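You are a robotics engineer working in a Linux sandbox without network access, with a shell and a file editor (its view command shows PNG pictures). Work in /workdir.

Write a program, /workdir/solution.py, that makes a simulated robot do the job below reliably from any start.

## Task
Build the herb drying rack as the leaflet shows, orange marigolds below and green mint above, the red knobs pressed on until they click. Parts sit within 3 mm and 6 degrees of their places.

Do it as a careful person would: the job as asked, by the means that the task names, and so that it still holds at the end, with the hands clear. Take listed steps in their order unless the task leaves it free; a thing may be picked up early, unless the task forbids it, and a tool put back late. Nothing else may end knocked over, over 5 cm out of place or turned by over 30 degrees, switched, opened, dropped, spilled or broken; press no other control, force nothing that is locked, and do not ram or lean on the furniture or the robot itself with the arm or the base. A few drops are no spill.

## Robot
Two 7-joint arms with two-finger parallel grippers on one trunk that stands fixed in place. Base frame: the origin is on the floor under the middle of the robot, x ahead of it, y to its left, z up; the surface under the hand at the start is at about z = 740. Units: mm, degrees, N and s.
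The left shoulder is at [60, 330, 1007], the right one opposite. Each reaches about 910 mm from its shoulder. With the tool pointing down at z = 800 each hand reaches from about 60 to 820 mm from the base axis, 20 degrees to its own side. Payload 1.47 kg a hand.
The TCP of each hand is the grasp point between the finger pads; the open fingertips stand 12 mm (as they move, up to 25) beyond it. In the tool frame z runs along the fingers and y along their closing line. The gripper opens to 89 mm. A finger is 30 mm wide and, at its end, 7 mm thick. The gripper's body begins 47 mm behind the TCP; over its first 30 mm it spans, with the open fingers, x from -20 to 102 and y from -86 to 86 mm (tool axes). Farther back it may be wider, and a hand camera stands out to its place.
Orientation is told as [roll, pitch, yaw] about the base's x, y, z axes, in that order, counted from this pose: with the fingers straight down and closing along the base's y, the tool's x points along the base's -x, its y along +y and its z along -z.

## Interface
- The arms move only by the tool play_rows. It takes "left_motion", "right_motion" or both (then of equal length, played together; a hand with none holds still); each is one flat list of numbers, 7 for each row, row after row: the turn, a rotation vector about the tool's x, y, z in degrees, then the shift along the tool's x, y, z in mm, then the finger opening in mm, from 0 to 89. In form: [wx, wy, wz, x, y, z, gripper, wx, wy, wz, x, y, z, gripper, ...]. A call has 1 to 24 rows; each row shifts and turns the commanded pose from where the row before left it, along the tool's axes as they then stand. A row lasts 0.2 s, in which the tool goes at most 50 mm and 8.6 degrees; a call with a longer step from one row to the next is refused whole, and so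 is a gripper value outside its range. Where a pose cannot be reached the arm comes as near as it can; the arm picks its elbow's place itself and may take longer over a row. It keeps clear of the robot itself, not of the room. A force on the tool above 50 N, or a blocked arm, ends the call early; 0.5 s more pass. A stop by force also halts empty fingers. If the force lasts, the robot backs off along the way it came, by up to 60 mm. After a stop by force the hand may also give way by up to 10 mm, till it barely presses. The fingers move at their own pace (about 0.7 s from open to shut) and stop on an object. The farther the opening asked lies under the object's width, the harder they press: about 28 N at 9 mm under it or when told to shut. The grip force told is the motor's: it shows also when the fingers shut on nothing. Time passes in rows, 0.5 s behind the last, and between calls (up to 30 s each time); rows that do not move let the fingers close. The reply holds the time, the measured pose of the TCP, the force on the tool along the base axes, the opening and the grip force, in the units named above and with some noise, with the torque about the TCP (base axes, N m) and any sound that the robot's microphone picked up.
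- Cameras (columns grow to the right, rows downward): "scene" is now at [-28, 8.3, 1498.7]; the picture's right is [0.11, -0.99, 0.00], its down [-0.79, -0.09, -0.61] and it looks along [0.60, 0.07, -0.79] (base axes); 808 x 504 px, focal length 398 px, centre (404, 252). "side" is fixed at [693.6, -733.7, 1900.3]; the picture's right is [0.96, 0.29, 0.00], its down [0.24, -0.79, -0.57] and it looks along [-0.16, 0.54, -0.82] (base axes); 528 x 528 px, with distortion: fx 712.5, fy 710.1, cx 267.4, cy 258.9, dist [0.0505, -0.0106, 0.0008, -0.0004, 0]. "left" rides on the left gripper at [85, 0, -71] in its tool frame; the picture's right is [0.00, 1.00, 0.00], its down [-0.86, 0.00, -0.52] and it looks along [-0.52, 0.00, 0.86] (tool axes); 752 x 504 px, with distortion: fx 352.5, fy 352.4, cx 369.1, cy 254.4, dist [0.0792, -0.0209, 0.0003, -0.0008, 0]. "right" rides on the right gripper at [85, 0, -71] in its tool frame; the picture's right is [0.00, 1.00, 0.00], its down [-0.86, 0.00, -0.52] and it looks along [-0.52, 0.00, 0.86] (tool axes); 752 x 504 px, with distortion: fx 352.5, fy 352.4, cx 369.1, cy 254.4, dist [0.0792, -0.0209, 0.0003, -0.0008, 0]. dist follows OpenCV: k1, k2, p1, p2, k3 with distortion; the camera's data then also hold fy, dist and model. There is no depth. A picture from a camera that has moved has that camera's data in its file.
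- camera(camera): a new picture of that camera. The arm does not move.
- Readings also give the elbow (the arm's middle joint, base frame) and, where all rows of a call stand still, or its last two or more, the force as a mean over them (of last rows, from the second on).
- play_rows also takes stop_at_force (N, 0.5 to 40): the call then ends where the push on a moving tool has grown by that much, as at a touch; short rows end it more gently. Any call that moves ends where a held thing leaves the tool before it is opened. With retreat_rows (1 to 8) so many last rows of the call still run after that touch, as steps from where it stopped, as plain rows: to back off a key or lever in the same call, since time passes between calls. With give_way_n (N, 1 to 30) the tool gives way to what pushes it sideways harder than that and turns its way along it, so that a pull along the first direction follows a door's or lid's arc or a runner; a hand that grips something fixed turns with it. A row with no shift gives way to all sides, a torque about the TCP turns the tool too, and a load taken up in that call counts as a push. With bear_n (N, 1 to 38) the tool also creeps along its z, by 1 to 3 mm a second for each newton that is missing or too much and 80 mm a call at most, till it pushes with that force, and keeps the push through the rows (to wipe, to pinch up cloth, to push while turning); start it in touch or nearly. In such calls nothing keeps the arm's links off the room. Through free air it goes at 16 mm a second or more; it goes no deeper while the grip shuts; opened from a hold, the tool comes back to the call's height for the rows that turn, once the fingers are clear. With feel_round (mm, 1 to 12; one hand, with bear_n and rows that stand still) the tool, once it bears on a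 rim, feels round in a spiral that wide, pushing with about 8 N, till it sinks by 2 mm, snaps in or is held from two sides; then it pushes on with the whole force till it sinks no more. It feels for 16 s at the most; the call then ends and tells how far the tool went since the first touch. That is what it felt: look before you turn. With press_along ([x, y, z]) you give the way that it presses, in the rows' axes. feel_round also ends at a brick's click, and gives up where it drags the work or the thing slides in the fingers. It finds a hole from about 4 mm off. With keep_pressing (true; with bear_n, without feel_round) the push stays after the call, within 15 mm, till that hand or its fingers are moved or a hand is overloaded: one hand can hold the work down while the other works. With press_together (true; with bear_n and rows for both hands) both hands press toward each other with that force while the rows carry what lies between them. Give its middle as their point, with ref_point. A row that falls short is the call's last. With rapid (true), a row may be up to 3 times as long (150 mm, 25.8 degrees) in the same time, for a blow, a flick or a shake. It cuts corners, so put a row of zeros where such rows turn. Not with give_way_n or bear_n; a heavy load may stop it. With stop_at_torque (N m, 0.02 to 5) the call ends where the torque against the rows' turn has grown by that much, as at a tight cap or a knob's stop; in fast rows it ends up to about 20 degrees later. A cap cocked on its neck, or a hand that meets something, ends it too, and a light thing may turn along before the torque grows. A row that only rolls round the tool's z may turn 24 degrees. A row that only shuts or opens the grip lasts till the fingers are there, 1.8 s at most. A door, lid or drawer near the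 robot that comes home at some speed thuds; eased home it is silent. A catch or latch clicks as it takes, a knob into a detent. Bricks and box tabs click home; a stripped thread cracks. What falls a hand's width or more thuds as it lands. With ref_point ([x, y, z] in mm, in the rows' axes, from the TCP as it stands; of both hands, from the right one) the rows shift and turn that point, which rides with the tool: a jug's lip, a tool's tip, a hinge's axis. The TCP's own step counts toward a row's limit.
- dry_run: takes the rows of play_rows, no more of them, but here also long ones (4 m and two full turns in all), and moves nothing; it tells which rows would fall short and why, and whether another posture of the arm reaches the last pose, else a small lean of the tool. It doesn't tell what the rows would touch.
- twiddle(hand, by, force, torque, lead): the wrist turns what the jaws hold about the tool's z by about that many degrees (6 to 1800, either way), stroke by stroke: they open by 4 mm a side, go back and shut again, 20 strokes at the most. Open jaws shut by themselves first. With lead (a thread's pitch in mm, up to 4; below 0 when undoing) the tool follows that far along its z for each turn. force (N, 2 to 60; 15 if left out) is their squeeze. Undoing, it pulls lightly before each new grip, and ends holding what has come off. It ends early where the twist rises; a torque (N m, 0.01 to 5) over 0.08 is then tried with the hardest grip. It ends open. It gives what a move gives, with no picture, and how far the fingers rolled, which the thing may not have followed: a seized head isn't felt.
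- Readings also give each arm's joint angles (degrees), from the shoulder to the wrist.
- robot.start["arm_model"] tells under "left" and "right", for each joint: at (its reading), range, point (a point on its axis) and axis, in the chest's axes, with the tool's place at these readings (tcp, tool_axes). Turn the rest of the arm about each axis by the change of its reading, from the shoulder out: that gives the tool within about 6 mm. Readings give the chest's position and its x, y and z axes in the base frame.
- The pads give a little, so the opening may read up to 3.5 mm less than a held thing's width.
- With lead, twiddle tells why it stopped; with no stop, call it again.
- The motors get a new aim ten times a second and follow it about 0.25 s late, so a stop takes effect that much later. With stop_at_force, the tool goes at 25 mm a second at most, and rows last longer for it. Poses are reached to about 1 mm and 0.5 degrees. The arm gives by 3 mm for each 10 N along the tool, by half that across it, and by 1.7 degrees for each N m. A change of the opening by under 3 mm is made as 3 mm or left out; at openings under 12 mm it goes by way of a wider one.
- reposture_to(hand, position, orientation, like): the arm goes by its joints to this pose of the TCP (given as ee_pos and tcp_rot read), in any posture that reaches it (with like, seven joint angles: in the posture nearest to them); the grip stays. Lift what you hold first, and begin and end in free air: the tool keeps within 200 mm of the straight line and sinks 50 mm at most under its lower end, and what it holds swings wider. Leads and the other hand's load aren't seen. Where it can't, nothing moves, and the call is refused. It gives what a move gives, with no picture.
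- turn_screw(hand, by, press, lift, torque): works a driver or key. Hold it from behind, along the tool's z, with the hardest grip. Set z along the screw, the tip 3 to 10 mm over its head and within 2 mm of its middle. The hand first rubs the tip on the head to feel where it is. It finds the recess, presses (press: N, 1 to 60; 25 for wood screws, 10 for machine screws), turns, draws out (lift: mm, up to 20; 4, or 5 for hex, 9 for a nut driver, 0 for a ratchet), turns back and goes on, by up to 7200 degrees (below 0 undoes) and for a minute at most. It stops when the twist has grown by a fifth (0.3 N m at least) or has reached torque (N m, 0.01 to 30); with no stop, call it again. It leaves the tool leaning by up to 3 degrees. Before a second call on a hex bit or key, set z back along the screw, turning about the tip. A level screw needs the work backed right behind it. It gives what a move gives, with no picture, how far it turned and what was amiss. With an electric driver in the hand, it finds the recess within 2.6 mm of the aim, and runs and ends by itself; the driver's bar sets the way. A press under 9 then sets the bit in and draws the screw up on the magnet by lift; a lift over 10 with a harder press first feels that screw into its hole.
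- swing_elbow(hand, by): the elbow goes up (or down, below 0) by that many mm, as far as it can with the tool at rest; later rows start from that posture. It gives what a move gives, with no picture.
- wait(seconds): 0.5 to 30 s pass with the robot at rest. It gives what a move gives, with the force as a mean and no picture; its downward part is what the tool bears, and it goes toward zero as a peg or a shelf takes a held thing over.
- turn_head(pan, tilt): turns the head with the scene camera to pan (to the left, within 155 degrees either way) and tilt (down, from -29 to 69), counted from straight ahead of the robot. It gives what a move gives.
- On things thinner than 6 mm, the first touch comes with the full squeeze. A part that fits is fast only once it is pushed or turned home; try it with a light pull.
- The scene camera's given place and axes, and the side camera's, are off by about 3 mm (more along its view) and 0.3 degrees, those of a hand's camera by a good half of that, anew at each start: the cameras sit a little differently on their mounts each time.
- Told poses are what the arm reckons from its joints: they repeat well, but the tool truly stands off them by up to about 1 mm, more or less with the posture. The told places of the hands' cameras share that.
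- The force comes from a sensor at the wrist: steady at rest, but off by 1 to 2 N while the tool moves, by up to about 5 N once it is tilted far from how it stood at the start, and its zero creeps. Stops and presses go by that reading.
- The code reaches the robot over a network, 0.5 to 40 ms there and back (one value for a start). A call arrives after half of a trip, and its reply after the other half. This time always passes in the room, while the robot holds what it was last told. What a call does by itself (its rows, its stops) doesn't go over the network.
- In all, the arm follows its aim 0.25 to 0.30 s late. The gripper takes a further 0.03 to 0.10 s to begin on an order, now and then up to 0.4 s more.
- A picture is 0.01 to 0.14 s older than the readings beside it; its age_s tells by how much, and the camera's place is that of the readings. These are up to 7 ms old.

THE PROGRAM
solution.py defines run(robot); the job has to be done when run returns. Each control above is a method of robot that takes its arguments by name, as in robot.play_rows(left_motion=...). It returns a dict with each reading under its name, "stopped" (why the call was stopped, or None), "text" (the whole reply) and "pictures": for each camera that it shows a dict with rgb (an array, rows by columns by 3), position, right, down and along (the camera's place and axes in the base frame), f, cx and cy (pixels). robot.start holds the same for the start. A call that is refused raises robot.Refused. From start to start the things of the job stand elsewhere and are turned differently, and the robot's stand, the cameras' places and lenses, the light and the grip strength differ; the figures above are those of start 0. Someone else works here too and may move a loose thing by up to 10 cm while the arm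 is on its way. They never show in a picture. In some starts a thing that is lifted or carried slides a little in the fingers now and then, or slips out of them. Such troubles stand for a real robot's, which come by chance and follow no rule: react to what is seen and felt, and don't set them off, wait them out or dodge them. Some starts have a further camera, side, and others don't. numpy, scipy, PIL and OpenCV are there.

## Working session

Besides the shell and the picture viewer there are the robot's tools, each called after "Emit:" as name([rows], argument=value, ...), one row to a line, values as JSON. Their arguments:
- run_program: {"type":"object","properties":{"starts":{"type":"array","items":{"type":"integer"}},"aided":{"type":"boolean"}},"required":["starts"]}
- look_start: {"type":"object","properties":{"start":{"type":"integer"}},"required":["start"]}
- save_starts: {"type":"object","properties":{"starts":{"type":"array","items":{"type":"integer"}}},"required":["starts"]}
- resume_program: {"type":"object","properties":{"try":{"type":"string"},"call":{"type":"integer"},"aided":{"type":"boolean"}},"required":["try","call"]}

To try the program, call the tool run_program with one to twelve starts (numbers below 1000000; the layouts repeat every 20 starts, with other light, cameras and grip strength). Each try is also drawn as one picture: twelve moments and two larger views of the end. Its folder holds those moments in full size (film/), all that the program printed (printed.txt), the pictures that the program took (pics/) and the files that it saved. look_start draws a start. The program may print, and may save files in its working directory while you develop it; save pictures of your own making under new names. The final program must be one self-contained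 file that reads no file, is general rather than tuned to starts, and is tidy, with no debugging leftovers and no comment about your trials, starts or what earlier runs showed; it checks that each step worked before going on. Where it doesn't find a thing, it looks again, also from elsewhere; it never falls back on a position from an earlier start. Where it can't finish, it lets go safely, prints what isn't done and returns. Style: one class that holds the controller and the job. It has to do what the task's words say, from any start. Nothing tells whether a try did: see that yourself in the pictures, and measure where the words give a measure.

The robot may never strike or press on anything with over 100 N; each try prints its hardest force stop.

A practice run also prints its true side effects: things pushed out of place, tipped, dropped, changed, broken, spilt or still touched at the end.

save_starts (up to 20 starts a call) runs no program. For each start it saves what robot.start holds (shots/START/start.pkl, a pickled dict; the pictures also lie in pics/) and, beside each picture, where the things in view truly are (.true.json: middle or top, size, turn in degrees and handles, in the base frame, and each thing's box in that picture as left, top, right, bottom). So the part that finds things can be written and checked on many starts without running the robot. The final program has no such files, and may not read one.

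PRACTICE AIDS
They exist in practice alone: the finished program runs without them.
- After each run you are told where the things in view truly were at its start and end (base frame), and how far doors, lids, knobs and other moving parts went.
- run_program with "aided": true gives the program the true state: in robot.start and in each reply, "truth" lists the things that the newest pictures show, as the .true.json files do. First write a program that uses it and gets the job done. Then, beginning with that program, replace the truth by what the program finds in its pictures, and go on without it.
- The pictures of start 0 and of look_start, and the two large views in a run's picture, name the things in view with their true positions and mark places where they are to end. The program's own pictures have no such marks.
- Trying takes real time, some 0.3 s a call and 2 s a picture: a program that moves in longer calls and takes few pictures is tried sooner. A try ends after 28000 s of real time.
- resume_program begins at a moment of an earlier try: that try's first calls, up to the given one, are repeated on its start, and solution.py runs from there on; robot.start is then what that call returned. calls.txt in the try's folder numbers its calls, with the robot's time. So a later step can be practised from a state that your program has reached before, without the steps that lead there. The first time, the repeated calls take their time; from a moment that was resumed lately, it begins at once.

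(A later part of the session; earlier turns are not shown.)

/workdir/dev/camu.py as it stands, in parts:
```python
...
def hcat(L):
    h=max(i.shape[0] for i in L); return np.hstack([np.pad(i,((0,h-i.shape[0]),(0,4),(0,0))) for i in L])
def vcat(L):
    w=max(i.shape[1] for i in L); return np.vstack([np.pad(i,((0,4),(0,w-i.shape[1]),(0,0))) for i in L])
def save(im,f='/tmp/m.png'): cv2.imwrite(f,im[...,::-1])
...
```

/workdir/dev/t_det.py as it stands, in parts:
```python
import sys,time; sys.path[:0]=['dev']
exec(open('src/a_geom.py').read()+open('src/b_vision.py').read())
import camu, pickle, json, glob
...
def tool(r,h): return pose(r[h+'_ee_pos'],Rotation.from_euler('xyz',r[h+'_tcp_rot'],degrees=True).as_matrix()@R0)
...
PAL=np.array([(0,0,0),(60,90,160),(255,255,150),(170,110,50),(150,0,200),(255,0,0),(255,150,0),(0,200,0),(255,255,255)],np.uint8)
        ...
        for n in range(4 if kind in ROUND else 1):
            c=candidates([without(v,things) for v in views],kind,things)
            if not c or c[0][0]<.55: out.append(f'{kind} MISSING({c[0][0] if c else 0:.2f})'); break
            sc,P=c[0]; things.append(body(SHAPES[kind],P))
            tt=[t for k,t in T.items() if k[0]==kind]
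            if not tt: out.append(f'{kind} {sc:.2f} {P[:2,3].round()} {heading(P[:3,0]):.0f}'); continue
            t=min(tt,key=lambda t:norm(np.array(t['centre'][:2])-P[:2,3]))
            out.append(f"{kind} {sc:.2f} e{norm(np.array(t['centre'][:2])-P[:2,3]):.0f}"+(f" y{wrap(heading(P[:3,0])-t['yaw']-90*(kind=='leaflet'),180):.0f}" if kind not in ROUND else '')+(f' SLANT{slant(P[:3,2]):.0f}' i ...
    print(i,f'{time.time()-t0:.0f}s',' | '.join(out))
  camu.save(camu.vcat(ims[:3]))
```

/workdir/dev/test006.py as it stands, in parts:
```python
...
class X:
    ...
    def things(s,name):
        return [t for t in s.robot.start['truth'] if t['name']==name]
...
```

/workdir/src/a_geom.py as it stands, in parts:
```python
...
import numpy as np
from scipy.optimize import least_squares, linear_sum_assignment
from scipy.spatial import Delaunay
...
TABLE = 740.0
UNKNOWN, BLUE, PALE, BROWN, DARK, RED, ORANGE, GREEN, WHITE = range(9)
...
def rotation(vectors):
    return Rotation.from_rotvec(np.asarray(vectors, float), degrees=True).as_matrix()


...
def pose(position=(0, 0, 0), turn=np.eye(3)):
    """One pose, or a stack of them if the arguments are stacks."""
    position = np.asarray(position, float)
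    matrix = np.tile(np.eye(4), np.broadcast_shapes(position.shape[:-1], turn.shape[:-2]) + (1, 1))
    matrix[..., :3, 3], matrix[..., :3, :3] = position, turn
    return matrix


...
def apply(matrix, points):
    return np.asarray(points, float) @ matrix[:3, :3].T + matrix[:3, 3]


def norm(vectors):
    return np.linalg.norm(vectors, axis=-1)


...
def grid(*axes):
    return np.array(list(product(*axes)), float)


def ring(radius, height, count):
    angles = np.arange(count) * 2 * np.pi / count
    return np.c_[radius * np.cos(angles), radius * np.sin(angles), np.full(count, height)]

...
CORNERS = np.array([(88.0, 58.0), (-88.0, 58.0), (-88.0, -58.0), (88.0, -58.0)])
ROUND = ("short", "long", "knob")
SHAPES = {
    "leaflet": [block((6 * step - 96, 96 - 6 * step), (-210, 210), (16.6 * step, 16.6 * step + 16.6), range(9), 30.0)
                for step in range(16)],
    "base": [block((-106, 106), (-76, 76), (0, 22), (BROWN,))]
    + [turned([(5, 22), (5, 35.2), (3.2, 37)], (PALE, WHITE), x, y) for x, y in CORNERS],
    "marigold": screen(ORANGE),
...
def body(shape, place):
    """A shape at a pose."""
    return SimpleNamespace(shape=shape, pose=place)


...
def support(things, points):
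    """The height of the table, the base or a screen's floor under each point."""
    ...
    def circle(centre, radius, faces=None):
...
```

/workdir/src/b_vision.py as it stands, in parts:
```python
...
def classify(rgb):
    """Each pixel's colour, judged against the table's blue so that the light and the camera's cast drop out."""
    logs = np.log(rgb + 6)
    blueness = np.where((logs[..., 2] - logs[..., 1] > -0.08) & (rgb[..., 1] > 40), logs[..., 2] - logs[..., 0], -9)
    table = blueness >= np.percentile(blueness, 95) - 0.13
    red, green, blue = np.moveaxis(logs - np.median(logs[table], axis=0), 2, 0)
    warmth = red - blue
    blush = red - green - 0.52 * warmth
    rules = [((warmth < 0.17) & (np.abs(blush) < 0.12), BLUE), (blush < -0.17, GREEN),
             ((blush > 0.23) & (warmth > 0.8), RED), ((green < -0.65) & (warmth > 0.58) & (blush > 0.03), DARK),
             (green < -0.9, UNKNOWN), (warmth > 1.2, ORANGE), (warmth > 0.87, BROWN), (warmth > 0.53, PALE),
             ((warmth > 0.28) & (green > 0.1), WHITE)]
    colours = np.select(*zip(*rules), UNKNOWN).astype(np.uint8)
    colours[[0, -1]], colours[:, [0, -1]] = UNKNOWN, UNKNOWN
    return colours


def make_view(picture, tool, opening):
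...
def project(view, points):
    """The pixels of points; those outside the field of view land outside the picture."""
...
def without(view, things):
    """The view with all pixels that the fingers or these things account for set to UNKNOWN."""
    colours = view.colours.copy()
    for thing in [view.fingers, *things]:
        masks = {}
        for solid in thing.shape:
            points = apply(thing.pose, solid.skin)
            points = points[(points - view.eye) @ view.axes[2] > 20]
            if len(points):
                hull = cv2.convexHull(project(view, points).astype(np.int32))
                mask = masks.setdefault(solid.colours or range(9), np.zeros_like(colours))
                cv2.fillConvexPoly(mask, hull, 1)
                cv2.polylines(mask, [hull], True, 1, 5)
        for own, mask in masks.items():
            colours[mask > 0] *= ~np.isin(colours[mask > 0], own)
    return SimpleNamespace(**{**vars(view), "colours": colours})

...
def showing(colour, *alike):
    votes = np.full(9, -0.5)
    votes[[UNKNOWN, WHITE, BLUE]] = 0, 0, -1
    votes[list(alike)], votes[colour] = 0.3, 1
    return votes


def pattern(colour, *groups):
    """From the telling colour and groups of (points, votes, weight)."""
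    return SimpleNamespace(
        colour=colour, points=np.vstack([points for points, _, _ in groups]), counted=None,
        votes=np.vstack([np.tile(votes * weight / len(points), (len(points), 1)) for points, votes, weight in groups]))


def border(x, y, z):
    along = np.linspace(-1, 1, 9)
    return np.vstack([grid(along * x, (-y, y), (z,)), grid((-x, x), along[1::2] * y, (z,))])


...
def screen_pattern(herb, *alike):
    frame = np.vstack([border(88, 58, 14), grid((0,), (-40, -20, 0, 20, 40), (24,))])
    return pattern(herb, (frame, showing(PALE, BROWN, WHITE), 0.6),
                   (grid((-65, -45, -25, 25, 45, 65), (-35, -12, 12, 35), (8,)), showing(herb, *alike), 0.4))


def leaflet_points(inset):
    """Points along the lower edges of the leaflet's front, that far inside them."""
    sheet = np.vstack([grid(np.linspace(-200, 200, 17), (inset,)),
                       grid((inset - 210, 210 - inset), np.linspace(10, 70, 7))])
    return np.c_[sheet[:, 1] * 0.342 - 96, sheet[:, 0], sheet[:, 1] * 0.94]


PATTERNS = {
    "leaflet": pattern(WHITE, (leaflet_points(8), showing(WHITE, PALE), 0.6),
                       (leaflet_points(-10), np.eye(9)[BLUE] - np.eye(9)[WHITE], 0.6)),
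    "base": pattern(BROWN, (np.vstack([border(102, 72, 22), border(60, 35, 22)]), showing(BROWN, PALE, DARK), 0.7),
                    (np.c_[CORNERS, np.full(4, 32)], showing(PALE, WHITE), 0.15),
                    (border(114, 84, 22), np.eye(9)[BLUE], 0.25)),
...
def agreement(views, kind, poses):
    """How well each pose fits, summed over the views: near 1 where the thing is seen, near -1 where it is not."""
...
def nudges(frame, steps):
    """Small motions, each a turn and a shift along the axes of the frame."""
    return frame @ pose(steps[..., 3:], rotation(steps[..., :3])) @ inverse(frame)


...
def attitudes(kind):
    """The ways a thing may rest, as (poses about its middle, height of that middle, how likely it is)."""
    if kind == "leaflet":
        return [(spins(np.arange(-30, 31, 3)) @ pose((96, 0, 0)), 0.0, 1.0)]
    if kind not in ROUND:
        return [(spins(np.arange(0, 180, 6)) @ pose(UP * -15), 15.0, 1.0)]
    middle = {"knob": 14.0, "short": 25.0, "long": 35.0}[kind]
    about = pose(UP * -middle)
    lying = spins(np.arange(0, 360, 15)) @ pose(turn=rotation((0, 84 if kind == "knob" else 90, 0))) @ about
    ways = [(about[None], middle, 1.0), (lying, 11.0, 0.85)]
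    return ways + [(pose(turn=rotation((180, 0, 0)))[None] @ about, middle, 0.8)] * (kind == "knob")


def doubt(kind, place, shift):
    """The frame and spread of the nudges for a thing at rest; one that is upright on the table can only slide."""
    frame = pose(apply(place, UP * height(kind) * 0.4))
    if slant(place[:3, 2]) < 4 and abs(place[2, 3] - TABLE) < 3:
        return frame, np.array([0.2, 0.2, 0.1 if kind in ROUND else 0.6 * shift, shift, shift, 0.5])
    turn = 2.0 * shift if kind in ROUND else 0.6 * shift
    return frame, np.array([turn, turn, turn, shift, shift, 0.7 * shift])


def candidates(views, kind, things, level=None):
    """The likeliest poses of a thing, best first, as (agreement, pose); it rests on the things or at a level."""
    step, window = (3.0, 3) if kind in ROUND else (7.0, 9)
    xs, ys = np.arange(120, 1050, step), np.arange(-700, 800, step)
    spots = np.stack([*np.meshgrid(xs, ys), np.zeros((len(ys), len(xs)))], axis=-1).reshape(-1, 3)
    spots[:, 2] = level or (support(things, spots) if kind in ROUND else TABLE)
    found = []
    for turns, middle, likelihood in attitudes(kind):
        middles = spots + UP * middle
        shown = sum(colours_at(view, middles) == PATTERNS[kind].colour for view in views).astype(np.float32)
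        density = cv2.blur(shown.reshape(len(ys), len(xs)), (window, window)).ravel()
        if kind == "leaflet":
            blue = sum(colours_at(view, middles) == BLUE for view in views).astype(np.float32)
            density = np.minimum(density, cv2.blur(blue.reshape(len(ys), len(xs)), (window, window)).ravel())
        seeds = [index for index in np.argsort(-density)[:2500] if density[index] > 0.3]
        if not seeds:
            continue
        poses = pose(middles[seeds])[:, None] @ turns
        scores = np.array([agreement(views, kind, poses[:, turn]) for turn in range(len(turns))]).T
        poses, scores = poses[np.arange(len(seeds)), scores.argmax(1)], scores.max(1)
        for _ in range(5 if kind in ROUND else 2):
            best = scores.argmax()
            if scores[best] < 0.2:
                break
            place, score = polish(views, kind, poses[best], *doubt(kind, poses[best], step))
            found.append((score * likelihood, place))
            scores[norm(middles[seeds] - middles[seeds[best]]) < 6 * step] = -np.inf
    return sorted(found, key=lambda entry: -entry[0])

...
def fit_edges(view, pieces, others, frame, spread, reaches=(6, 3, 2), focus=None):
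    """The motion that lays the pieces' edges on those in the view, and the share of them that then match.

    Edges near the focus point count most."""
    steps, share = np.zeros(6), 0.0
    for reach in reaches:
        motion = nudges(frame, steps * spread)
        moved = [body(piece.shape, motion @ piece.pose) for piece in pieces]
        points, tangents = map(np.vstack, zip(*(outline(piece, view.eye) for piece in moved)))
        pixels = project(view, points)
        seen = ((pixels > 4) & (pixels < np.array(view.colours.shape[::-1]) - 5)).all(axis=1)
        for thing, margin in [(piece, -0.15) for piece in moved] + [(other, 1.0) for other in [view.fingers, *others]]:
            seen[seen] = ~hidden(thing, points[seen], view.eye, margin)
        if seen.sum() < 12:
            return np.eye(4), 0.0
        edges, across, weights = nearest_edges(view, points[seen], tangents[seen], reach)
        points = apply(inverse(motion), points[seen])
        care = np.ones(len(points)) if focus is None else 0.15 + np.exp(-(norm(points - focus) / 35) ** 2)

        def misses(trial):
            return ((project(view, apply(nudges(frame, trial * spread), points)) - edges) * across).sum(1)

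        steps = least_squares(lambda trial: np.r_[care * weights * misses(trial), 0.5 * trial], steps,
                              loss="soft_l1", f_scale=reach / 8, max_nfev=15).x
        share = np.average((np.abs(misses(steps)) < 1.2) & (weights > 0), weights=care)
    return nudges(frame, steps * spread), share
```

View /tmp/m.png

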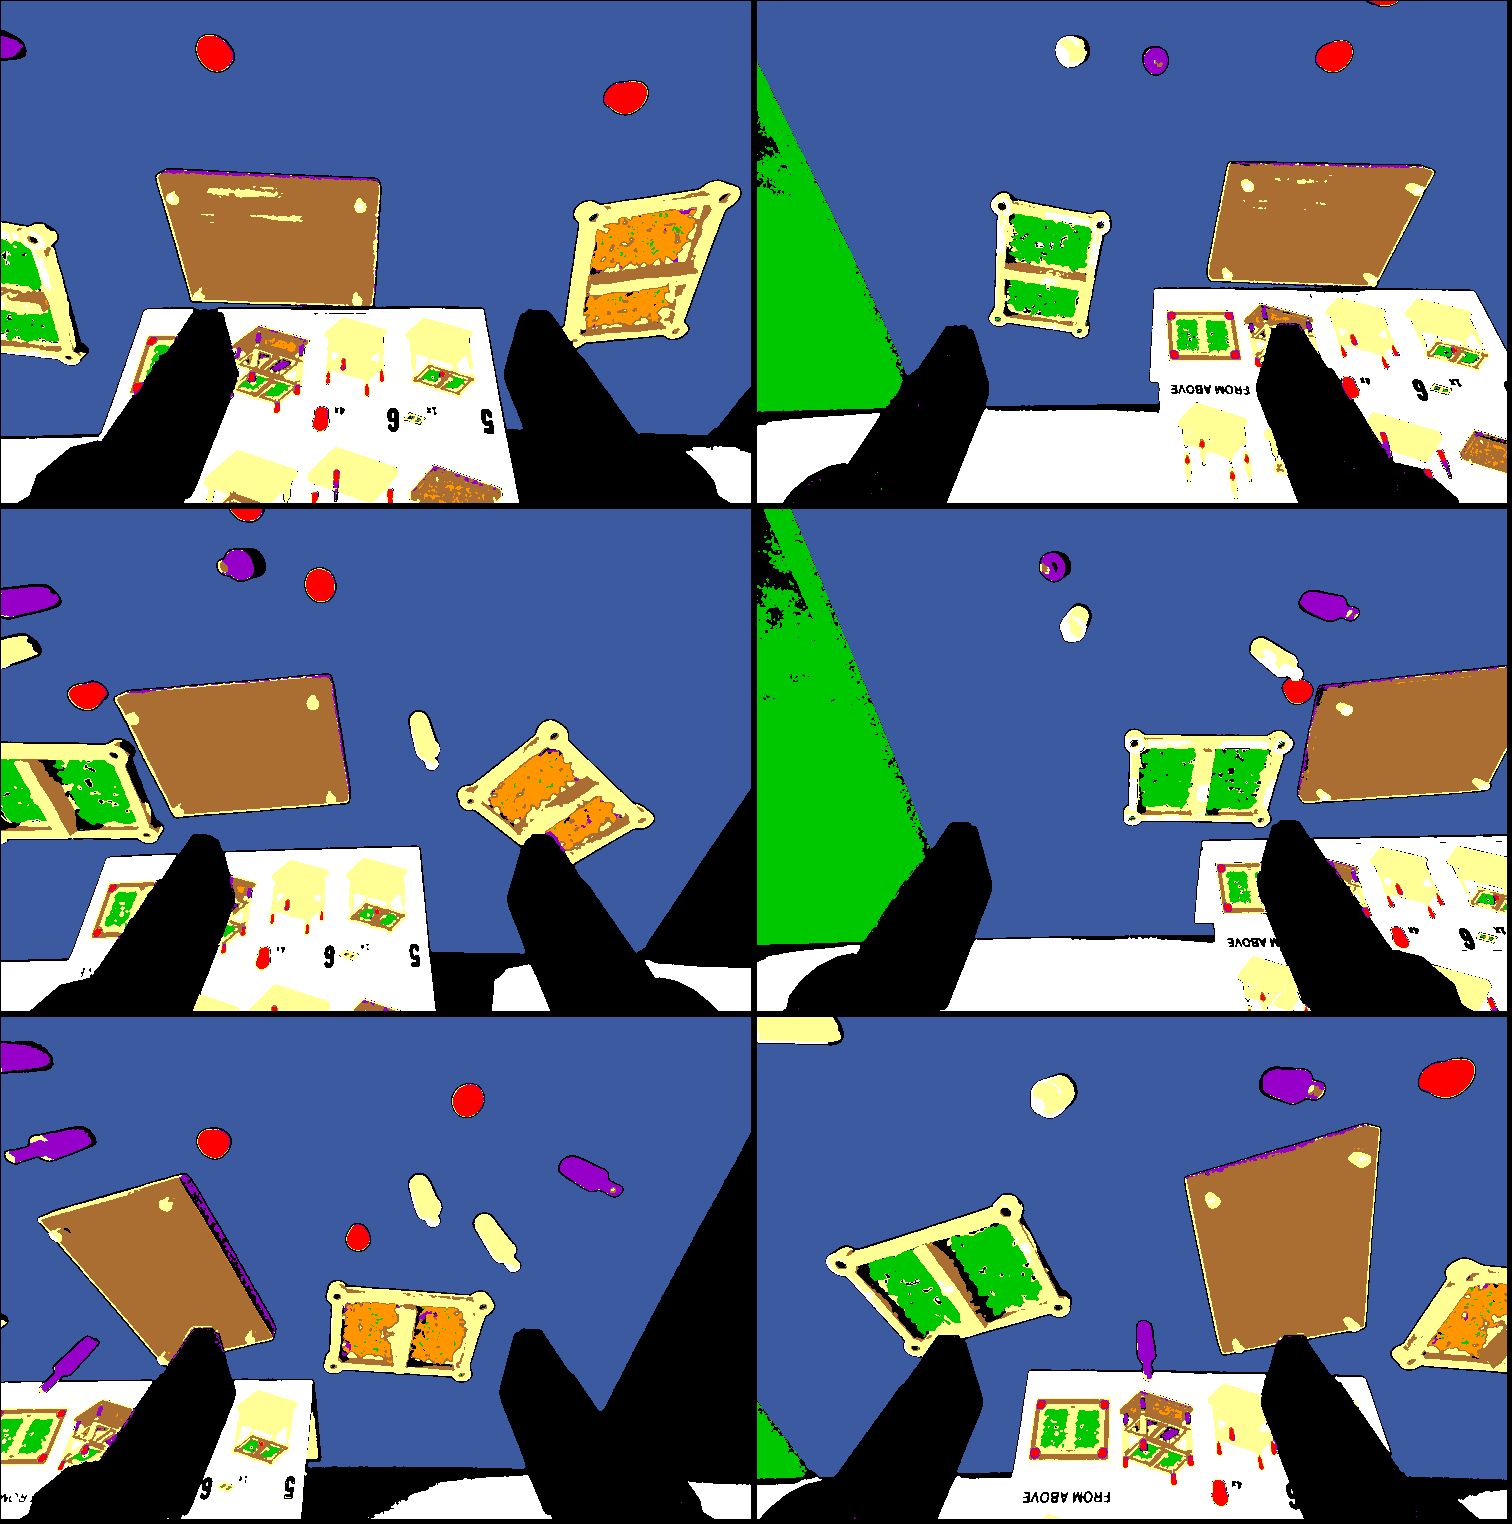

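```bash
cd /workdir && python3 - <<'E'
s=open('src/b_vision.py').read()
s=s.replace('''            points = points[(points - view.eye) @ view.axes[2] > 20]
            if len(points):
                hull = cv2.convexHull(project(view, points).astype(np.int32))
''','''            points = points[(points - view.eye) @ view.axes[2] > 20]
            if len(points):
                hull = cv2.convexHull(np.rint(project(view, points)).astype(np.int32))
''').replace('''cv2.polylines(mask, [hull], True, 1, 5)''','''cv2.polylines(mask, [hull], True, 1, 9)''')
s=s.replace('''    frame = np.vstack([border(88, 58, 14), grid((0,), (-40, -20, 0, 20, 40), (24,))])
    return pattern(herb, (frame, showing(PALE, BROWN, WHITE), 0.6),
''','''    frame = np.vstack([border(85, 55, 14), border(91, 61, 14), border(91, 61, 3), grid((-4, 4), (-40, 0, 40), (24,)),
                       *(ring(10, 13, 4) + (x, y, 0) for x, y in CORNERS)])
    return pattern(herb, (frame, showing(PALE, BROWN, WHITE), 0.7),
''')
s=s.replace('''(leaflet_points(8), showing(WHITE, PALE), 0.6),
                       (leaflet_points(-10), np.eye(9)[BLUE] - np.eye(9)[WHITE], 0.6)),''','''(leaflet_points(8), showing(WHITE, PALE), 0.6),
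                       (leaflet_points(-10), np.eye(9)[BLUE] - np.eye(9)[WHITE], 0.6)),''')
s=s.replace('''    sheet = np.vstack([grid(np.linspace(-200, 200, 17), (inset,)),
                       grid((inset - 210, 210 - inset), np.linspace(10, 70, 7))])''','''    sheet = np.vstack([grid(np.linspace(-200, 200, 11), (inset,)),
                       grid((inset - 210, 210 - inset), np.linspace(10, 60, 8))])''')
s=s.replace('''np.arange(-30, 31, 3)''','''np.arange(-24, 25, 2)''')
s=s.replace('''def candidates(views, kind, things, level=None):
    """The likeliest poses of a thing, best first, as (agreement, pose); it rests on the things or at a level."""''','''def candidates(views, kind, things, level=None):
    """The likeliest poses of a thing, best first, as (agreement, pose).

    It stands upright at the level if one is given, else it rests in any way on the table or the things."""''')
s=s.replace('''    spots[:, 2] = level or (support(things, spots) if kind in ROUND else TABLE)
''','''    spots[:, 2] = level or support(things, spots)
''').replace('''in attitudes(kind):''','''in attitudes(kind)[:1 if level else None]:''')
s=s.replace("for _ in range(5 if kind in ROUND else 2):","for _ in range(4):")
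open('src/b_vision.py','w').write(s)
s=open('dev/t_det.py').read()
s=s.replace("kind,things)\n","kind,things,TABLE)\n")
s=s.replace("sc,P=c[0]; things","""sc,P=c[0]
            if kind!='leaflet':
                v=max(views,key=lambda v:agreement([without(v,things)],kind,P[None])[0])
                D,share=fit_edges(v,[body(SHAPES[kind],P)],things,*doubt(kind,P,5)); P=D@P; out.append(f'({share:.2f})')
            things""").replace("""e{norm(np.array(t['centre'][:2])-P[:2,3]):.0f}\"""","""e{norm(np.array(t['centre'][:2])-P[:2,3]):.0f}\"+(f'@{P[:2,3].round()}' if norm(np.array(t['centre'][:2])-P[:2,3])>10 else '')""").replace("' | '.join","' '.join")
open('dev/t_det.py','w').write(s)
E
python3 dev/t_det.py $(seq 0 19)
```

```text
0 8s leaflet 1.64 [881.  59.] -2 (0.95) base 1.67 e3 y-0 (0.97) marigold 1.64 e3 y0 (0.97) mint 1.15 e3 y-0 (0.90) knob 2.00 e4 (0.88) knob 2.00 e5 (0.80) knob 1.00 e1 (0.90) knob 1.00 e7 (0.97) short 1.70 e3 (0.98) short 1.66 e5 (0.94) short 1.56 e3 (0.93) short 1.33 e1 (0.35) long 1.00 e243@[286.  91.] (0.28) long 1.00 e134@[ 286. -143.] (0.29) long 1.00 e145@[ 286. -177.] (0.38) long 1.00 e226@[ 286. -298.]
1 6s leaflet 1.43 e7 y2 (0.88) base 1.89 e2 y-0 (0.96) marigold 1.39 e2 y-0 (0.97) mint 0.96 e2 y-1 (0.82) knob 2.00 e5 (0.99) knob 1.00 e1 (0.85) knob 1.00 e4 knob MISSING(0.00) (0.95) short 1.66 e2 (1.00) short 1.25 e9 (0.95) short 0.97 e3 short MISSING(0.39) (0.93) long 0.97 e1 (1.00) long 0.97 e1 (0.93) long 0.91 e1 long MISSING(0.47)
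2 6s leaflet 0.90 e95@[787.  54.] y-0 (0.92) base 1.90 e4 y0 (0.96) marigold 0.95 e3 y-0 (0.96) mint 0.90 e4 y-0 (1.00) knob 2.00 e12@[621. -55.] (0.94) knob 1.77 e3 (0.83) knob 1.75 e8 (1.00) knob 1.00 e3 (0.98) short 1.54 e3 (0.94) short 1.25 e6 short MISSING(0.00) (0.48) long 1.14 e300@[683. 286.] (0.96) long 1.00 e3 (0.95) long 0.95 e2 (0.95) long 0.95 e4
3 5s leaflet 0.93 e38@[798.  64.] y-2 (0.87) base 1.68 e1 y1 (0.98) marigold 1.08 e5 y-0 (0.97) mint 1.01 e0 y0 (0.87) knob 1.96 e9 (1.00) knob 1.00 e0 knob MISSING(0.27) (0.98) short 1.38 e6 short MISSING(0.00) (0.96) long 1.00 e5 (0.96) long 1.00 e1 (0.89) long 0.57 e4 long MISSING(0.36)
4 7s leaflet 0.83 [870. 142.] -8 (0.95) base 1.94 e3 y0 (0.96) marigold 0.86 e3 y-0 (0.97) mint 1.56 e2 y0 (0.95) knob 2.00 e8 (0.90) knob 1.00 e10@[453. 558.] (1.00) knob 1.00 e3 (0.86) knob 1.00 e3 (1.00) short 1.74 e7 (0.98) short 1.46 e4 (0.98) short 0.92 e1 (0.97) short 0.80 e4 (0.92) long 1.00 e2 (0.93) long 1.00 e2 (0.93) long 1.00 e2 (0.94) long 0.96 e1
5 6s leaflet 1.76 e6 y1 (0.93) base 1.87 e2 y0 (0.98) marigold 1.00 e1 y0 (0.97) mint 1.06 e2 y0 (0.93) knob 1.14 e4 knob MISSING(0.00) (0.97) short 0.91 e5 (0.86) short 0.76 e5 short MISSING(0.39) (0.98) long 1.00 e2 (0.99) long 1.00 e3 long MISSING(0.39)
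6 8s leaflet 1.33 [923.  46.] 2 (0.89) base 1.68 e3 y-0 (0.95) marigold 1.09 e5 y0 (0.99) mint 1.72 e3 y-1 (0.88) knob 2.00 e8 (0.88) knob 2.00 e9 (0.92) knob 1.00 e5 (0.89) knob 1.00 e12@[693. -19.] (0.95) short 1.64 e6 (1.00) short 1.42 e8 (0.93) short 1.40 e3 (0.97) short 1.34 e7 (0.26) long 1.50 e300@[299. 183.] (0.10) long 1.46 e176@[299.  48.] (0.87) long 1.36 e3 (0.17) long 1.35 e116@[333.  -1.]
7 6s leaflet 1.44 [832. 112.] 0 (0.92) base 1.98 e2 y-1 (0.92) marigold 1.08 e2 y0 (0.95) mint 1.44 e3 y0 (0.80) knob 2.00 e6 (0.90) knob 1.52 e13@[ 632. -104.] (0.97) knob 1.00 e2 knob MISSING(0.31) (0.99) short 1.58 e3 (0.99) short 1.09 e12@[ 585. -114.] (0.87) short 0.82 e5 (0.88) short 0.76 e1 (0.93) long 1.00 e2 (0.97) long 0.97 e1 (0.99) long 0.97 e1 (0.96) long 0.90 e2
8 6s leaflet 2.33 e6 y0 (0.88) base 2.06 e4 y-0 (0.98) marigold 1.45 e1 y0 (0.97) mint 0.87 e5 y0 (0.82) knob 2.00 e3 (1.00) knob 1.00 e2 (0.99) knob 1.00 e4 (0.35) knob 0.56 e11@[316. 124.] (1.00) short 1.52 e5 (0.98) short 1.37 e5 (0.89) short 1.04 e1 (0.97) short 0.96 e2 (0.96) long 1.19 e4 (0.95) long 0.86 e1 long MISSING(0.54)
9 6s leaflet 2.29 e2 y1 (0.89) base 1.88 e2 y1 (0.97) marigold 1.06 e4 y-0 (0.98) mint 1.77 e2 y-0 (0.89) knob 1.00 e15@[348. 496.] (0.91) knob 1.00 e6 (0.87) knob 1.00 e6 knob MISSING(0.00) (0.98) short 1.45 e5 (0.87) short 0.68 e3 (0.92) short 0.61 e3 short MISSING(0.36) (0.96) long 1.45 e3 long MISSING(0.46)
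10 7s leaflet 1.73 e6 y1 (0.76) base 1.68 e3 y1 (0.96) marigold 0.80 e2 y0 (0.97) mint 1.46 e4 y0 (0.82) knob 1.96 e1 (0.98) knob 1.00 e3 knob MISSING(0.38) (0.97) short 1.20 e2 (0.88) short 0.72 e3 (0.93) short 0.68 e6 short MISSING(0.00) (0.94) long 0.95 e4 (0.95) long 0.90 e4 (0.93) long 0.70 e4 long MISSING(0.00)
11 7s leaflet 2.02 e6 y2 (0.90) base 2.04 e3 y-0 (0.98) marigold 1.00 e2 y-0 (0.97) mint 1.64 e3 y-0 (1.00) knob 1.00 e5 (0.61) knob 0.75 e6 (0.80) knob 0.75 e4 knob MISSING(0.00) (0.99) short 0.84 e2 (0.97) short 0.68 e7 short MISSING(0.54) (0.99) long 1.00 e3 (0.93) long 1.00 e1 (0.97) long 1.00 e3 long MISSING(0.32)
12 8s leaflet 2.31 [783. -42.] 0 (0.89) base 2.15 e2 y0 (0.98) marigold 0.90 e2 y0 (0.97) mint 1.61 e2 y1 (0.85) knob 2.00 e8 (0.82) knob 2.00 e5 (1.00) knob 1.00 e2 knob MISSING(0.00) (0.98) short 1.61 e5 (0.92) short 0.95 e3 short MISSING(0.00) (0.95) long 1.00 e2 (0.94) long 1.00 e2 (0.93) long 1.00 e2 (0.93) long 0.97 e2
13 8s leaflet 1.98 [792. 103.] -4 (0.93) base 2.17 e3 y-0 (0.97) marigold 1.72 e3 y-0 (0.98) mint 1.25 e3 y0 (1.00) knob 2.00 e3 (0.94) knob 1.19 e4 (0.97) knob 1.00 e2 (0.92) knob 1.00 e8 (0.95) short 1.56 e4 (0.85) short 0.97 e1 (0.92) short 0.76 e2 (0.95) short 0.75 e4 (0.98) long 1.89 e3 (0.95) long 1.00 e3 (0.97) long 0.97 e4 (0.91) long 0.75 e4
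14 8s leaflet 1.67 e8 y-1 (0.85) base 1.93 e2 y-0 (0.99) marigold 0.87 e2 y-0 (0.98) mint 1.92 e1 y-0 (0.80) knob 2.00 e5 (0.94) knob 1.00 e8 (0.98) knob 1.00 e2 knob MISSING(0.00) (0.92) short 0.90 e4 (0.92) short 0.90 e5 (0.88) short 0.77 e4 short MISSING(0.00) (0.96) long 1.69 e1 (0.98) long 1.64 e1 (0.99) long 1.00 e2 (0.94) long 1.00 e3
15 7s leaflet 1.53 [822. 175.] 2 (0.93) base 1.70 e1 y-0 (0.99) marigold 1.35 e1 y0 (0.98) mint 1.01 e2 y-0 (0.85) knob 2.00 e7 (1.00) knob 1.00 e1 (1.00) knob 1.00 e1 knob MISSING(0.00) (0.99) short 1.76 e5 (0.97) short 0.90 e2 (0.97) short 0.78 e3 (1.00) short 0.64 e4 (1.00) long 1.00 e2 (0.95) long 1.00 e1 (0.93) long 1.00 e2 long MISSING(0.25)
16 8s leaflet 0.76 e388@[1005. -192.] y-2 (0.91) base 1.82 e3 y-0 (0.96) marigold 1.00 e4 y-0 (0.97) mint 1.27 e3 y0 (0.88) knob 1.94 e5 (0.98) knob 1.00 e477@[840.  87.] (0.89) knob 1.00 e10 knob MISSING(0.42) (0.80) short 0.99 e2 short MISSING(0.44) (0.55) long 1.31 e430@[658. 117.] (0.56) long 1.38 e414@[650. 142.] (0.50) long 1.08 e392@[649. 215.] (0.48) long 1.12 e397@[660. 265.]
17 5s leaflet 1.91 e6 y2 (0.93) base 1.44 e3 y-0 (0.94) marigold 1.09 e3 y-0 (0.97) mint 1.63 e0 y0 (1.00) knob 1.00 e0 knob MISSING(0.00) (0.97) short 0.70 e3 short MISSING(0.00) (0.97) long 0.85 e0 long MISSING(0.00)
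18 8s leaflet 2.04 [859.  10.] 4 (0.92) base 1.75 e3 y-0 (0.97) marigold 0.99 e2 y-1 (0.97) mint 0.98 e3 y-0 (0.95) knob 2.00 e10 (0.83) knob 2.00 e7 (0.87) knob 2.00 e8 knob MISSING(0.00) (0.93) short 0.89 e3 (0.95) short 0.80 e5 (0.96) short 0.79 e4 (0.86) short 0.78 e3 (0.91) long 1.00 e2 (0.95) long 0.95 e3 (0.92) long 0.95 e3 long MISSING(0.29)
19 9s leaflet 1.76 e8 y1 (0.92) base 1.92 e2 y0 (0.97) marigold 1.22 e4 y-0 (0.96) mint 1.48 e1 y-0 (0.86) knob 2.00 e6 (1.00) knob 1.69 e4 (0.80) knob 1.25 e2 (1.00) knob 1.00 e1 (0.97) short 1.46 e2 (0.99) short 0.85 e3 (0.85) short 0.84 e3 short MISSING(0.00) (0.96) long 1.00 e2 (0.95) long 0.96 e4 (0.92) long 0.94 e6 (0.85) long 0.86 e1
```

```bash
cd /workdir && cat > dev/t_leaf.py <<'E'
exec(open('dev/t_det.py').read().split("if __name__")[0])
ims=[]
for i,(x,y,yaw) in {16:(738,90,0),2:(776,148,4),0:(880,58,-2)}.items():
    s=pickle.load(open(f'shots/{i}/start.pkl','rb'))
    views=[make_view(s['pictures'][h],tool(s,h),89) for h in('left','right')]
    P=pose((x,y,740),rotation((0,0,yaw))); print([agreement([without(v,[])],'leaflet',P[None]) for v in views], [(round(a,2),b[:2,3].round()) for a,b in candidates([without(v,[]) for v in views],'leaflet',[],TABLE)])
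    row=[]
    for v in views:
        im=PAL[without(v,[]).colours].copy()
        for u in project(v,apply(P,PATTERNS['leaflet'].points)): cv2.circle(im,tuple(u.astype(int)),2,(255,0,255),-1)
        row.append(im)
    ims.append(camu.hcat(row))
camu.save(camu.vcat(ims))
E
python3 dev/t_leaf.py
```

```text
[array([0.93333333]), array([0.95555556])] [(np.float64(0.76), array([1005., -192.])), (np.float64(0.75), array([742., 198.])), (np.float64(0.68), array([1003., -276.])), (np.float64(0.68), array([742., 296.]))]
[array([1.15555556]), array([0.75555556])] [(np.float64(0.9), array([787.,  54.])), (np.float64(0.8), array([780., 191.])), (np.float64(0.78), array([771., 242.])), (np.float64(0.74), array([761., 355.]))]
[array([0.97777778]), array([0.66666667])] [(np.float64(1.64), array([881.,  59.])), (np.float64(0.71), array([874., -35.])), (np.float64(0.62), array([876.,   4.])), (np.float64(0.59), array([880., 146.]))]
```

View /tmp/m.png

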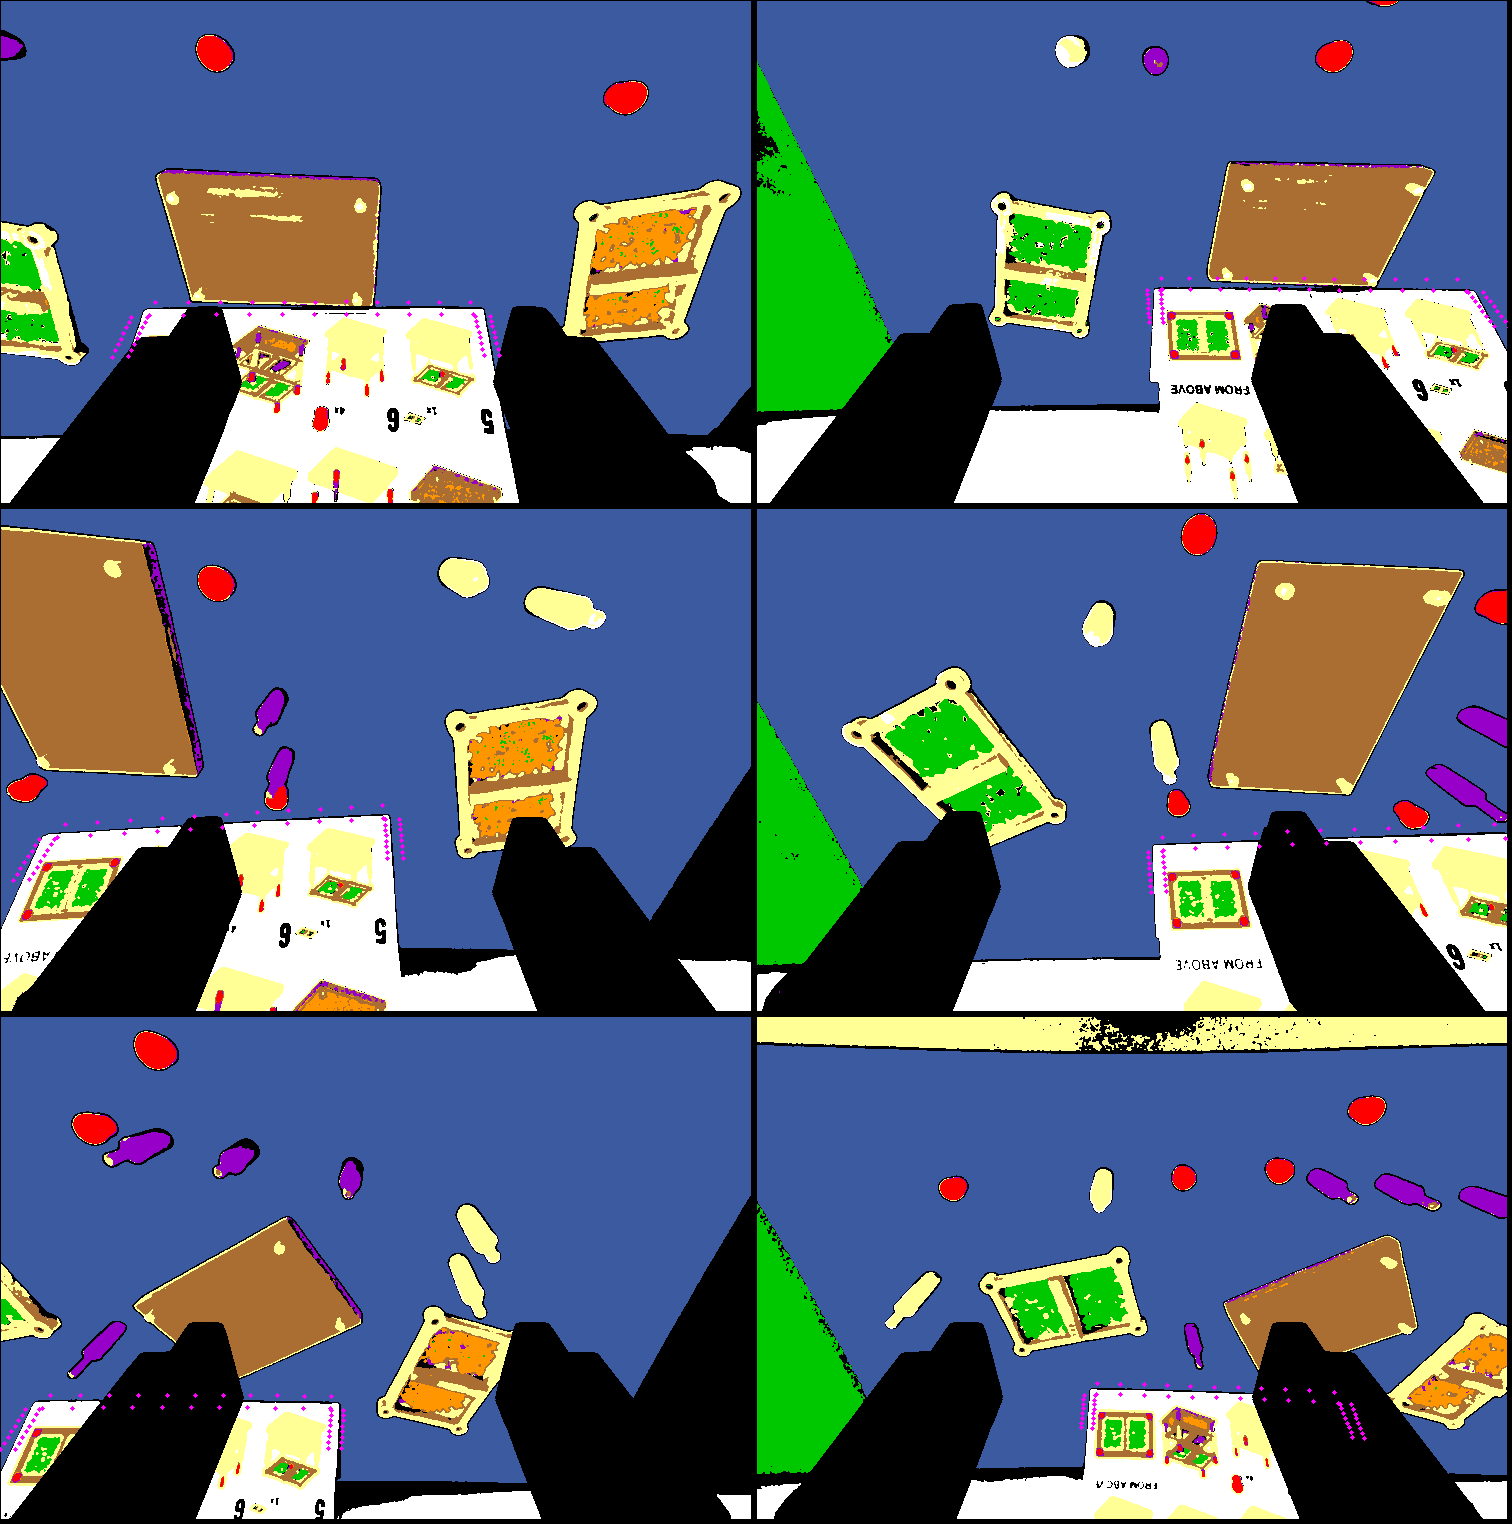

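```bash
cd /workdir && python3 - <<'E'
s=open('src/b_vision.py').read()
a=s.index('        if kind == "leaflet":\n            blue'); b=s.index('        poses = pose(middles[seeds])')
s=s[:a]+'''        seeds = np.flatnonzero(density > 0.25)
        if not len(seeds):
            continue
'''+s[b:]
s=s.replace('step, window = (3.0, 3) if kind in ROUND else (7.0, 9)','step, window = (3.0, 3) if kind in ROUND else (11.0, 17) if kind == "leaflet" else (7.0, 9)')
s=s.replace("(green < -0.9, UNKNOWN), (warmth > 1.2, ORANGE), (warmth > 0.87, BROWN), (warmth > 0.53, PALE),","(warmth > 1.2, ORANGE), (green < -0.6, UNKNOWN), (warmth > 0.87, BROWN), (warmth > 0.53, PALE),")
a=s.index('        def misses(trial)')
s=s[:a]+'''        for _ in range(4):
            trials = nudges(frame, (steps + np.vstack([np.zeros(6), 0.01 * np.eye(6)])) * spread)
            misses = np.array([((project(view, apply(trial, points)) - edges) * across).sum(1) for trial in trials])
            slopes, misses = (misses[1:] - misses[0]) / 0.01, misses[0]
            trust = care * weights / (1 + (4 * misses / reach) ** 2) * 100 / max(care.sum(), 25)
            steps = steps - np.linalg.solve(slopes * trust @ slopes.T + np.eye(6), slopes * trust @ misses + steps)
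        share = np.average((np.abs(misses) < 1.2) & (weights > 0), weights=care)
    return nudges(frame, steps * spread), share

'''
s=s.replace("np.ones(len(points)) if focus is None else 0.15 + np.exp(-(norm(points - focus) / 35) ** 2)\n\n","np.ones(len(points)) if focus is None else 0.15 + np.exp(-(norm(points - focus) / 35) ** 2)\n")
s=s.replace("np.array([0.2, 0.2, 0.1 if kind in ROUND else 0.6 * shift, shift, shift, 0.5])","np.array([0.05, 0.05, 0.1 if kind in ROUND else 0.6 * shift, shift, shift, 0.05])")
open('src/b_vision.py','w').write(s)
s=open('src/a_geom.py').read().replace("from scipy.optimize import least_squares, linear_sum_assignment","from scipy.optimize import linear_sum_assignment")
open('src/a_geom.py','w').write(s)
E
python3 dev/t_det.py $(seq 0 19)
```

```text
0 8s leaflet 1.64 [876.  60.] -0 (0.96) base 1.67 e3 y-0 (0.97) marigold 1.62 e4 y0 (0.97) mint 1.17 e3 y-0 (0.84) knob 2.00 e2 (0.78) knob 2.00 e3 (0.85) knob 1.00 e3 (0.83) knob 1.00 e3 (0.98) short 1.70 e2 (0.98) short 1.68 e2 (0.94) short 1.44 e2 (0.77) short 1.30 e3 (0.34) long 1.00 e202@[ 286. -267.] (0.28) long 1.00 e134@[ 286. -143.] (0.29) long 1.00 e147@[ 286. -181.] (0.98) long 1.00 e3
1 6s leaflet 1.38 e3 y-0 (0.65) base 1.88 e2 y-0 (0.92) marigold 1.39 e4 y-0 (0.88) mint 0.95 e3 y-1 (0.69) knob 2.00 e2 (0.76) knob 1.00 e3 (0.95) knob 1.00 e2 knob MISSING(0.00) (0.96) short 1.64 e2 (0.92) short 1.25 e4 (0.97) short 1.00 e2 short MISSING(0.39) (0.97) long 0.97 e2 (0.92) long 0.95 e3 (0.93) long 0.91 e1 long MISSING(0.46)
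2 5s leaflet 1.41 e25@[798. 135.] y-8 (0.72) base 1.90 e5 y0 (0.96) marigold 0.96 e3 y-0 (0.96) mint 0.86 e3 y0 (1.00) knob 2.00 e7 (0.93) knob 1.81 e5 (0.57) knob 1.75 e7 (1.00) knob 1.00 e3 (0.97) short 1.45 e5 (0.91) short 1.25 e4 short MISSING(0.00) (0.97) long 1.00 e2 (0.95) long 0.97 e2 (0.96) long 0.95 e4 (0.97) long 0.89 e3
3 5s leaflet 0.92 e7 y2 (0.68) base 1.66 e4 y0 (0.97) marigold 1.07 e4 y-0 (0.88) mint 0.97 e2 y0 (0.81) knob 1.96 e6 (1.00) knob 1.00 e0 knob MISSING(0.00) (0.97) short 1.27 e3 short MISSING(0.00) (0.97) long 1.00 e1 (0.97) long 1.00 e4 long MISSING(0.54)
4 7s leaflet 1.98 [878. 128.] -1 (0.90) base 1.93 e1 y0 (0.94) marigold 0.85 e2 y0 (0.96) mint 1.54 e1 y0 (0.75) knob 2.00 e2 (1.00) knob 1.00 e3 (0.82) knob 1.00 e3 (0.81) knob 1.00 e2 (0.93) short 1.76 e2 (0.97) short 1.39 e2 (0.98) short 0.92 e1 (0.92) short 0.80 e1 (0.92) long 1.00 e2 (0.91) long 1.00 e2 (0.93) long 1.00 e1 (0.95) long 0.96 e1
5 6s leaflet 1.73 e7 y1 (0.87) base 1.87 e1 y0 (0.96) marigold 1.02 e1 y0 (0.97) mint 1.05 e2 y0 (0.87) knob 1.14 e2 knob MISSING(0.00) (0.90) short 0.94 e1 (0.70) short 0.72 e2 short MISSING(0.36) (0.97) long 1.00 e2 (0.97) long 1.00 e2 long MISSING(0.43)
6 9s leaflet 1.33 [920.  51.] 2 (0.88) base 1.71 e4 y0 (0.94) marigold 1.07 e7 y0 (0.99) mint 1.71 e3 y-1 (0.87) knob 2.00 e2 (0.82) knob 2.00 e4 (0.75) knob 1.00 e3 (0.89) knob 1.00 e4 (0.91) short 1.61 e2 (0.98) short 1.44 e1 (0.98) short 1.38 e3 (0.87) short 1.38 e2 (0.19) long 1.50 e296@[298. 179.] (0.10) long 1.45 e168@[300.  39.] (0.88) long 1.36 e4 (0.18) long 1.35 e117@[334.  -0.]
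7 7s leaflet 1.44 [832. 113.] -0 (0.93) base 1.98 e3 y-1 (0.91) marigold 1.08 e2 y0 (0.91) mint 1.41 e1 y0 (0.71) knob 2.00 e2 (0.76) knob 1.52 e3 (0.96) knob 1.00 e2 knob MISSING(0.31) (0.99) short 1.49 e3 (0.99) short 1.02 e3 (0.85) short 0.80 e1 (0.89) short 0.77 e2 (0.93) long 1.00 e1 (0.96) long 0.97 e1 (1.00) long 0.97 e2 (0.98) long 0.90 e2
8 7s leaflet 2.33 e6 y1 (0.83) base 1.97 e4 y-0 (0.97) marigold 1.42 e2 y0 (0.98) mint 0.84 e4 y0 (0.60) knob 2.00 e2 (1.00) knob 1.00 e3 (0.95) knob 1.00 e4 (0.65) knob 0.56 e7 (1.00) short 1.45 e3 (0.98) short 1.37 e5 (0.84) short 1.04 e1 (0.95) short 0.96 e3 (0.95) long 1.15 e4 (0.98) long 0.84 e3 long MISSING(0.54)
9 7s leaflet 2.29 e3 y1 (0.82) base 1.88 e3 y1 (0.97) marigold 1.04 e4 y-0 (0.98) mint 1.68 e2 y-0 (0.82) knob 1.00 e4 (0.66) knob 1.00 e4 (0.66) knob 1.00 e5 knob MISSING(0.00) (0.95) short 1.41 e2 (0.86) short 0.68 e2 (0.87) short 0.61 e2 short MISSING(0.36) (0.96) long 1.45 e2 long MISSING(0.43)
10 8s leaflet 1.71 e7 y1 (0.90) base 1.68 e2 y-0 (0.63) marigold 0.76 e4 y-1 (0.94) mint 1.45 e5 y1 (0.82) knob 1.94 e3 (0.98) knob 1.00 e3 knob MISSING(0.38) (0.97) short 1.23 e5 (0.83) short 0.72 e2 (0.87) short 0.64 e4 short MISSING(0.00) (0.93) long 0.95 e4 (0.95) long 0.90 e4 (0.95) long 0.59 e3 long MISSING(0.00)
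11 8s leaflet 2.00 e4 y-0 (0.65) base 2.04 e2 y-0 (0.90) marigold 0.99 e4 y-0 (0.97) mint 1.61 e3 y-0 (0.90) knob 1.00 e3 (0.60) knob 0.75 e6 (0.83) knob 0.75 e4 knob MISSING(0.00) (0.98) short 0.84 e4 (0.97) short 0.68 e5 short MISSING(0.54) (0.99) long 1.00 e3 (0.98) long 1.00 e3 (0.91) long 1.00 e3 long MISSING(0.39)
12 6s leaflet 2.31 [785. -40.] 0 (0.88) base 2.15 e2 y0 (0.98) marigold 0.90 e2 y0 (0.95) mint 1.59 e1 y1 (0.80) knob 2.00 e2 (0.78) knob 2.00 e2 (1.00) knob 1.00 e2 knob MISSING(0.00) (0.98) short 1.60 e2 (0.91) short 0.94 e2 short MISSING(0.00) (0.93) long 1.00 e2 (0.95) long 1.00 e2 (0.93) long 1.00 e2 (0.94) long 1.00 e2
13 6s leaflet 1.98 [791. 103.] -4 (0.89) base 2.17 e3 y-1 (0.88) marigold 1.72 e4 y-0 (0.98) mint 1.23 e2 y0 (1.00) knob 2.00 e3 (0.92) knob 1.19 e4 (0.91) knob 1.00 e3 (0.98) knob 1.00 e3 (0.95) short 1.60 e4 (0.79) short 0.97 e3 (0.82) short 0.76 e4 (0.89) short 0.76 e3 (0.99) long 1.94 e3 (0.93) long 1.00 e3 (0.97) long 0.95 e4 (0.83) long 0.64 e2
14 6s leaflet 1.67 e8 y-1 (0.88) base 1.93 e1 y-0 (0.98) marigold 0.86 e2 y-0 (0.94) mint 1.93 e1 y-0 (0.67) knob 2.00 e2 (0.98) knob 1.00 e2 (0.87) knob 1.00 e3 knob MISSING(0.00) (0.91) short 0.90 e2 (0.92) short 0.90 e2 (0.62) short 0.77 e2 short MISSING(0.00) (0.93) long 1.68 e1 (0.97) long 1.61 e1 (0.99) long 1.00 e1 (0.93) long 1.00 e3
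15 7s leaflet 0.69 [1054.  515.] 1 (0.91) base 1.70 e1 y-0 (0.97) marigold 1.32 e1 y0 (0.97) mint 0.99 e1 y-0 (0.82) knob 2.00 e1 (1.00) knob 1.00 e1 (1.00) knob 1.00 e1 knob MISSING(0.00) (0.99) short 1.71 e2 (0.85) short 0.89 e1 (1.00) short 0.84 e2 (0.95) short 0.83 e2 (0.47) long 1.03 e369@[739. 347.] (0.96) long 1.00 e1 (1.00) long 1.00 e2 (0.95) long 1.00 e2
16 5s leaflet 2.07 e6 y0 (0.91) base 1.71 e3 y-0 (0.90) marigold 0.99 e5 y-0 (0.97) mint 1.27 e4 y0 (0.84) knob 1.94 e2 (0.68) knob 1.00 e3 knob MISSING(0.00) (0.83) short 0.99 e3 short MISSING(0.00) (0.89) long 0.70 e3 long MISSING(0.29)
17 4s leaflet 1.91 e4 y2 (0.93) base 1.44 e2 y-0 (0.95) marigold 1.09 e2 y-0 (0.96) mint 1.59 e0 y0 (1.00) knob 1.00 e1 knob MISSING(0.00) (0.95) short 0.70 e2 short MISSING(0.00) (0.96) long 0.85 e0 long MISSING(0.00)
18 5s leaflet 2.04 [863.  12.] 2 (0.91) base 1.74 e2 y-1 (0.97) marigold 0.98 e3 y-1 (0.97) mint 0.98 e3 y-0 (0.78) knob 2.00 e2 (0.87) knob 2.00 e2 (0.80) knob 2.00 e2 knob MISSING(0.00) (0.91) short 0.90 e2 (0.94) short 0.89 e2 (0.83) short 0.84 e2 (0.96) short 0.79 e3 (0.91) long 1.00 e2 (0.96) long 0.95 e2 (0.93) long 0.95 e3 long MISSING(0.29)
19 7s leaflet 1.73 e6 y1 (0.69) base 1.92 e3 y0 (0.97) marigold 1.21 e4 y-0 (0.85) mint 1.44 e4 y-0 (0.78) knob 2.00 e4 (1.00) knob 1.69 e4 (0.79) knob 1.25 e4 (1.00) knob 1.00 e2 (0.98) short 1.44 e2 (0.99) short 0.84 e2 (0.85) short 0.84 e3 short MISSING(0.00) (0.95) long 1.00 e3 (0.94) long 0.94 e5 (0.90) long 0.94 e3 (0.84) long 0.86 e3
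```

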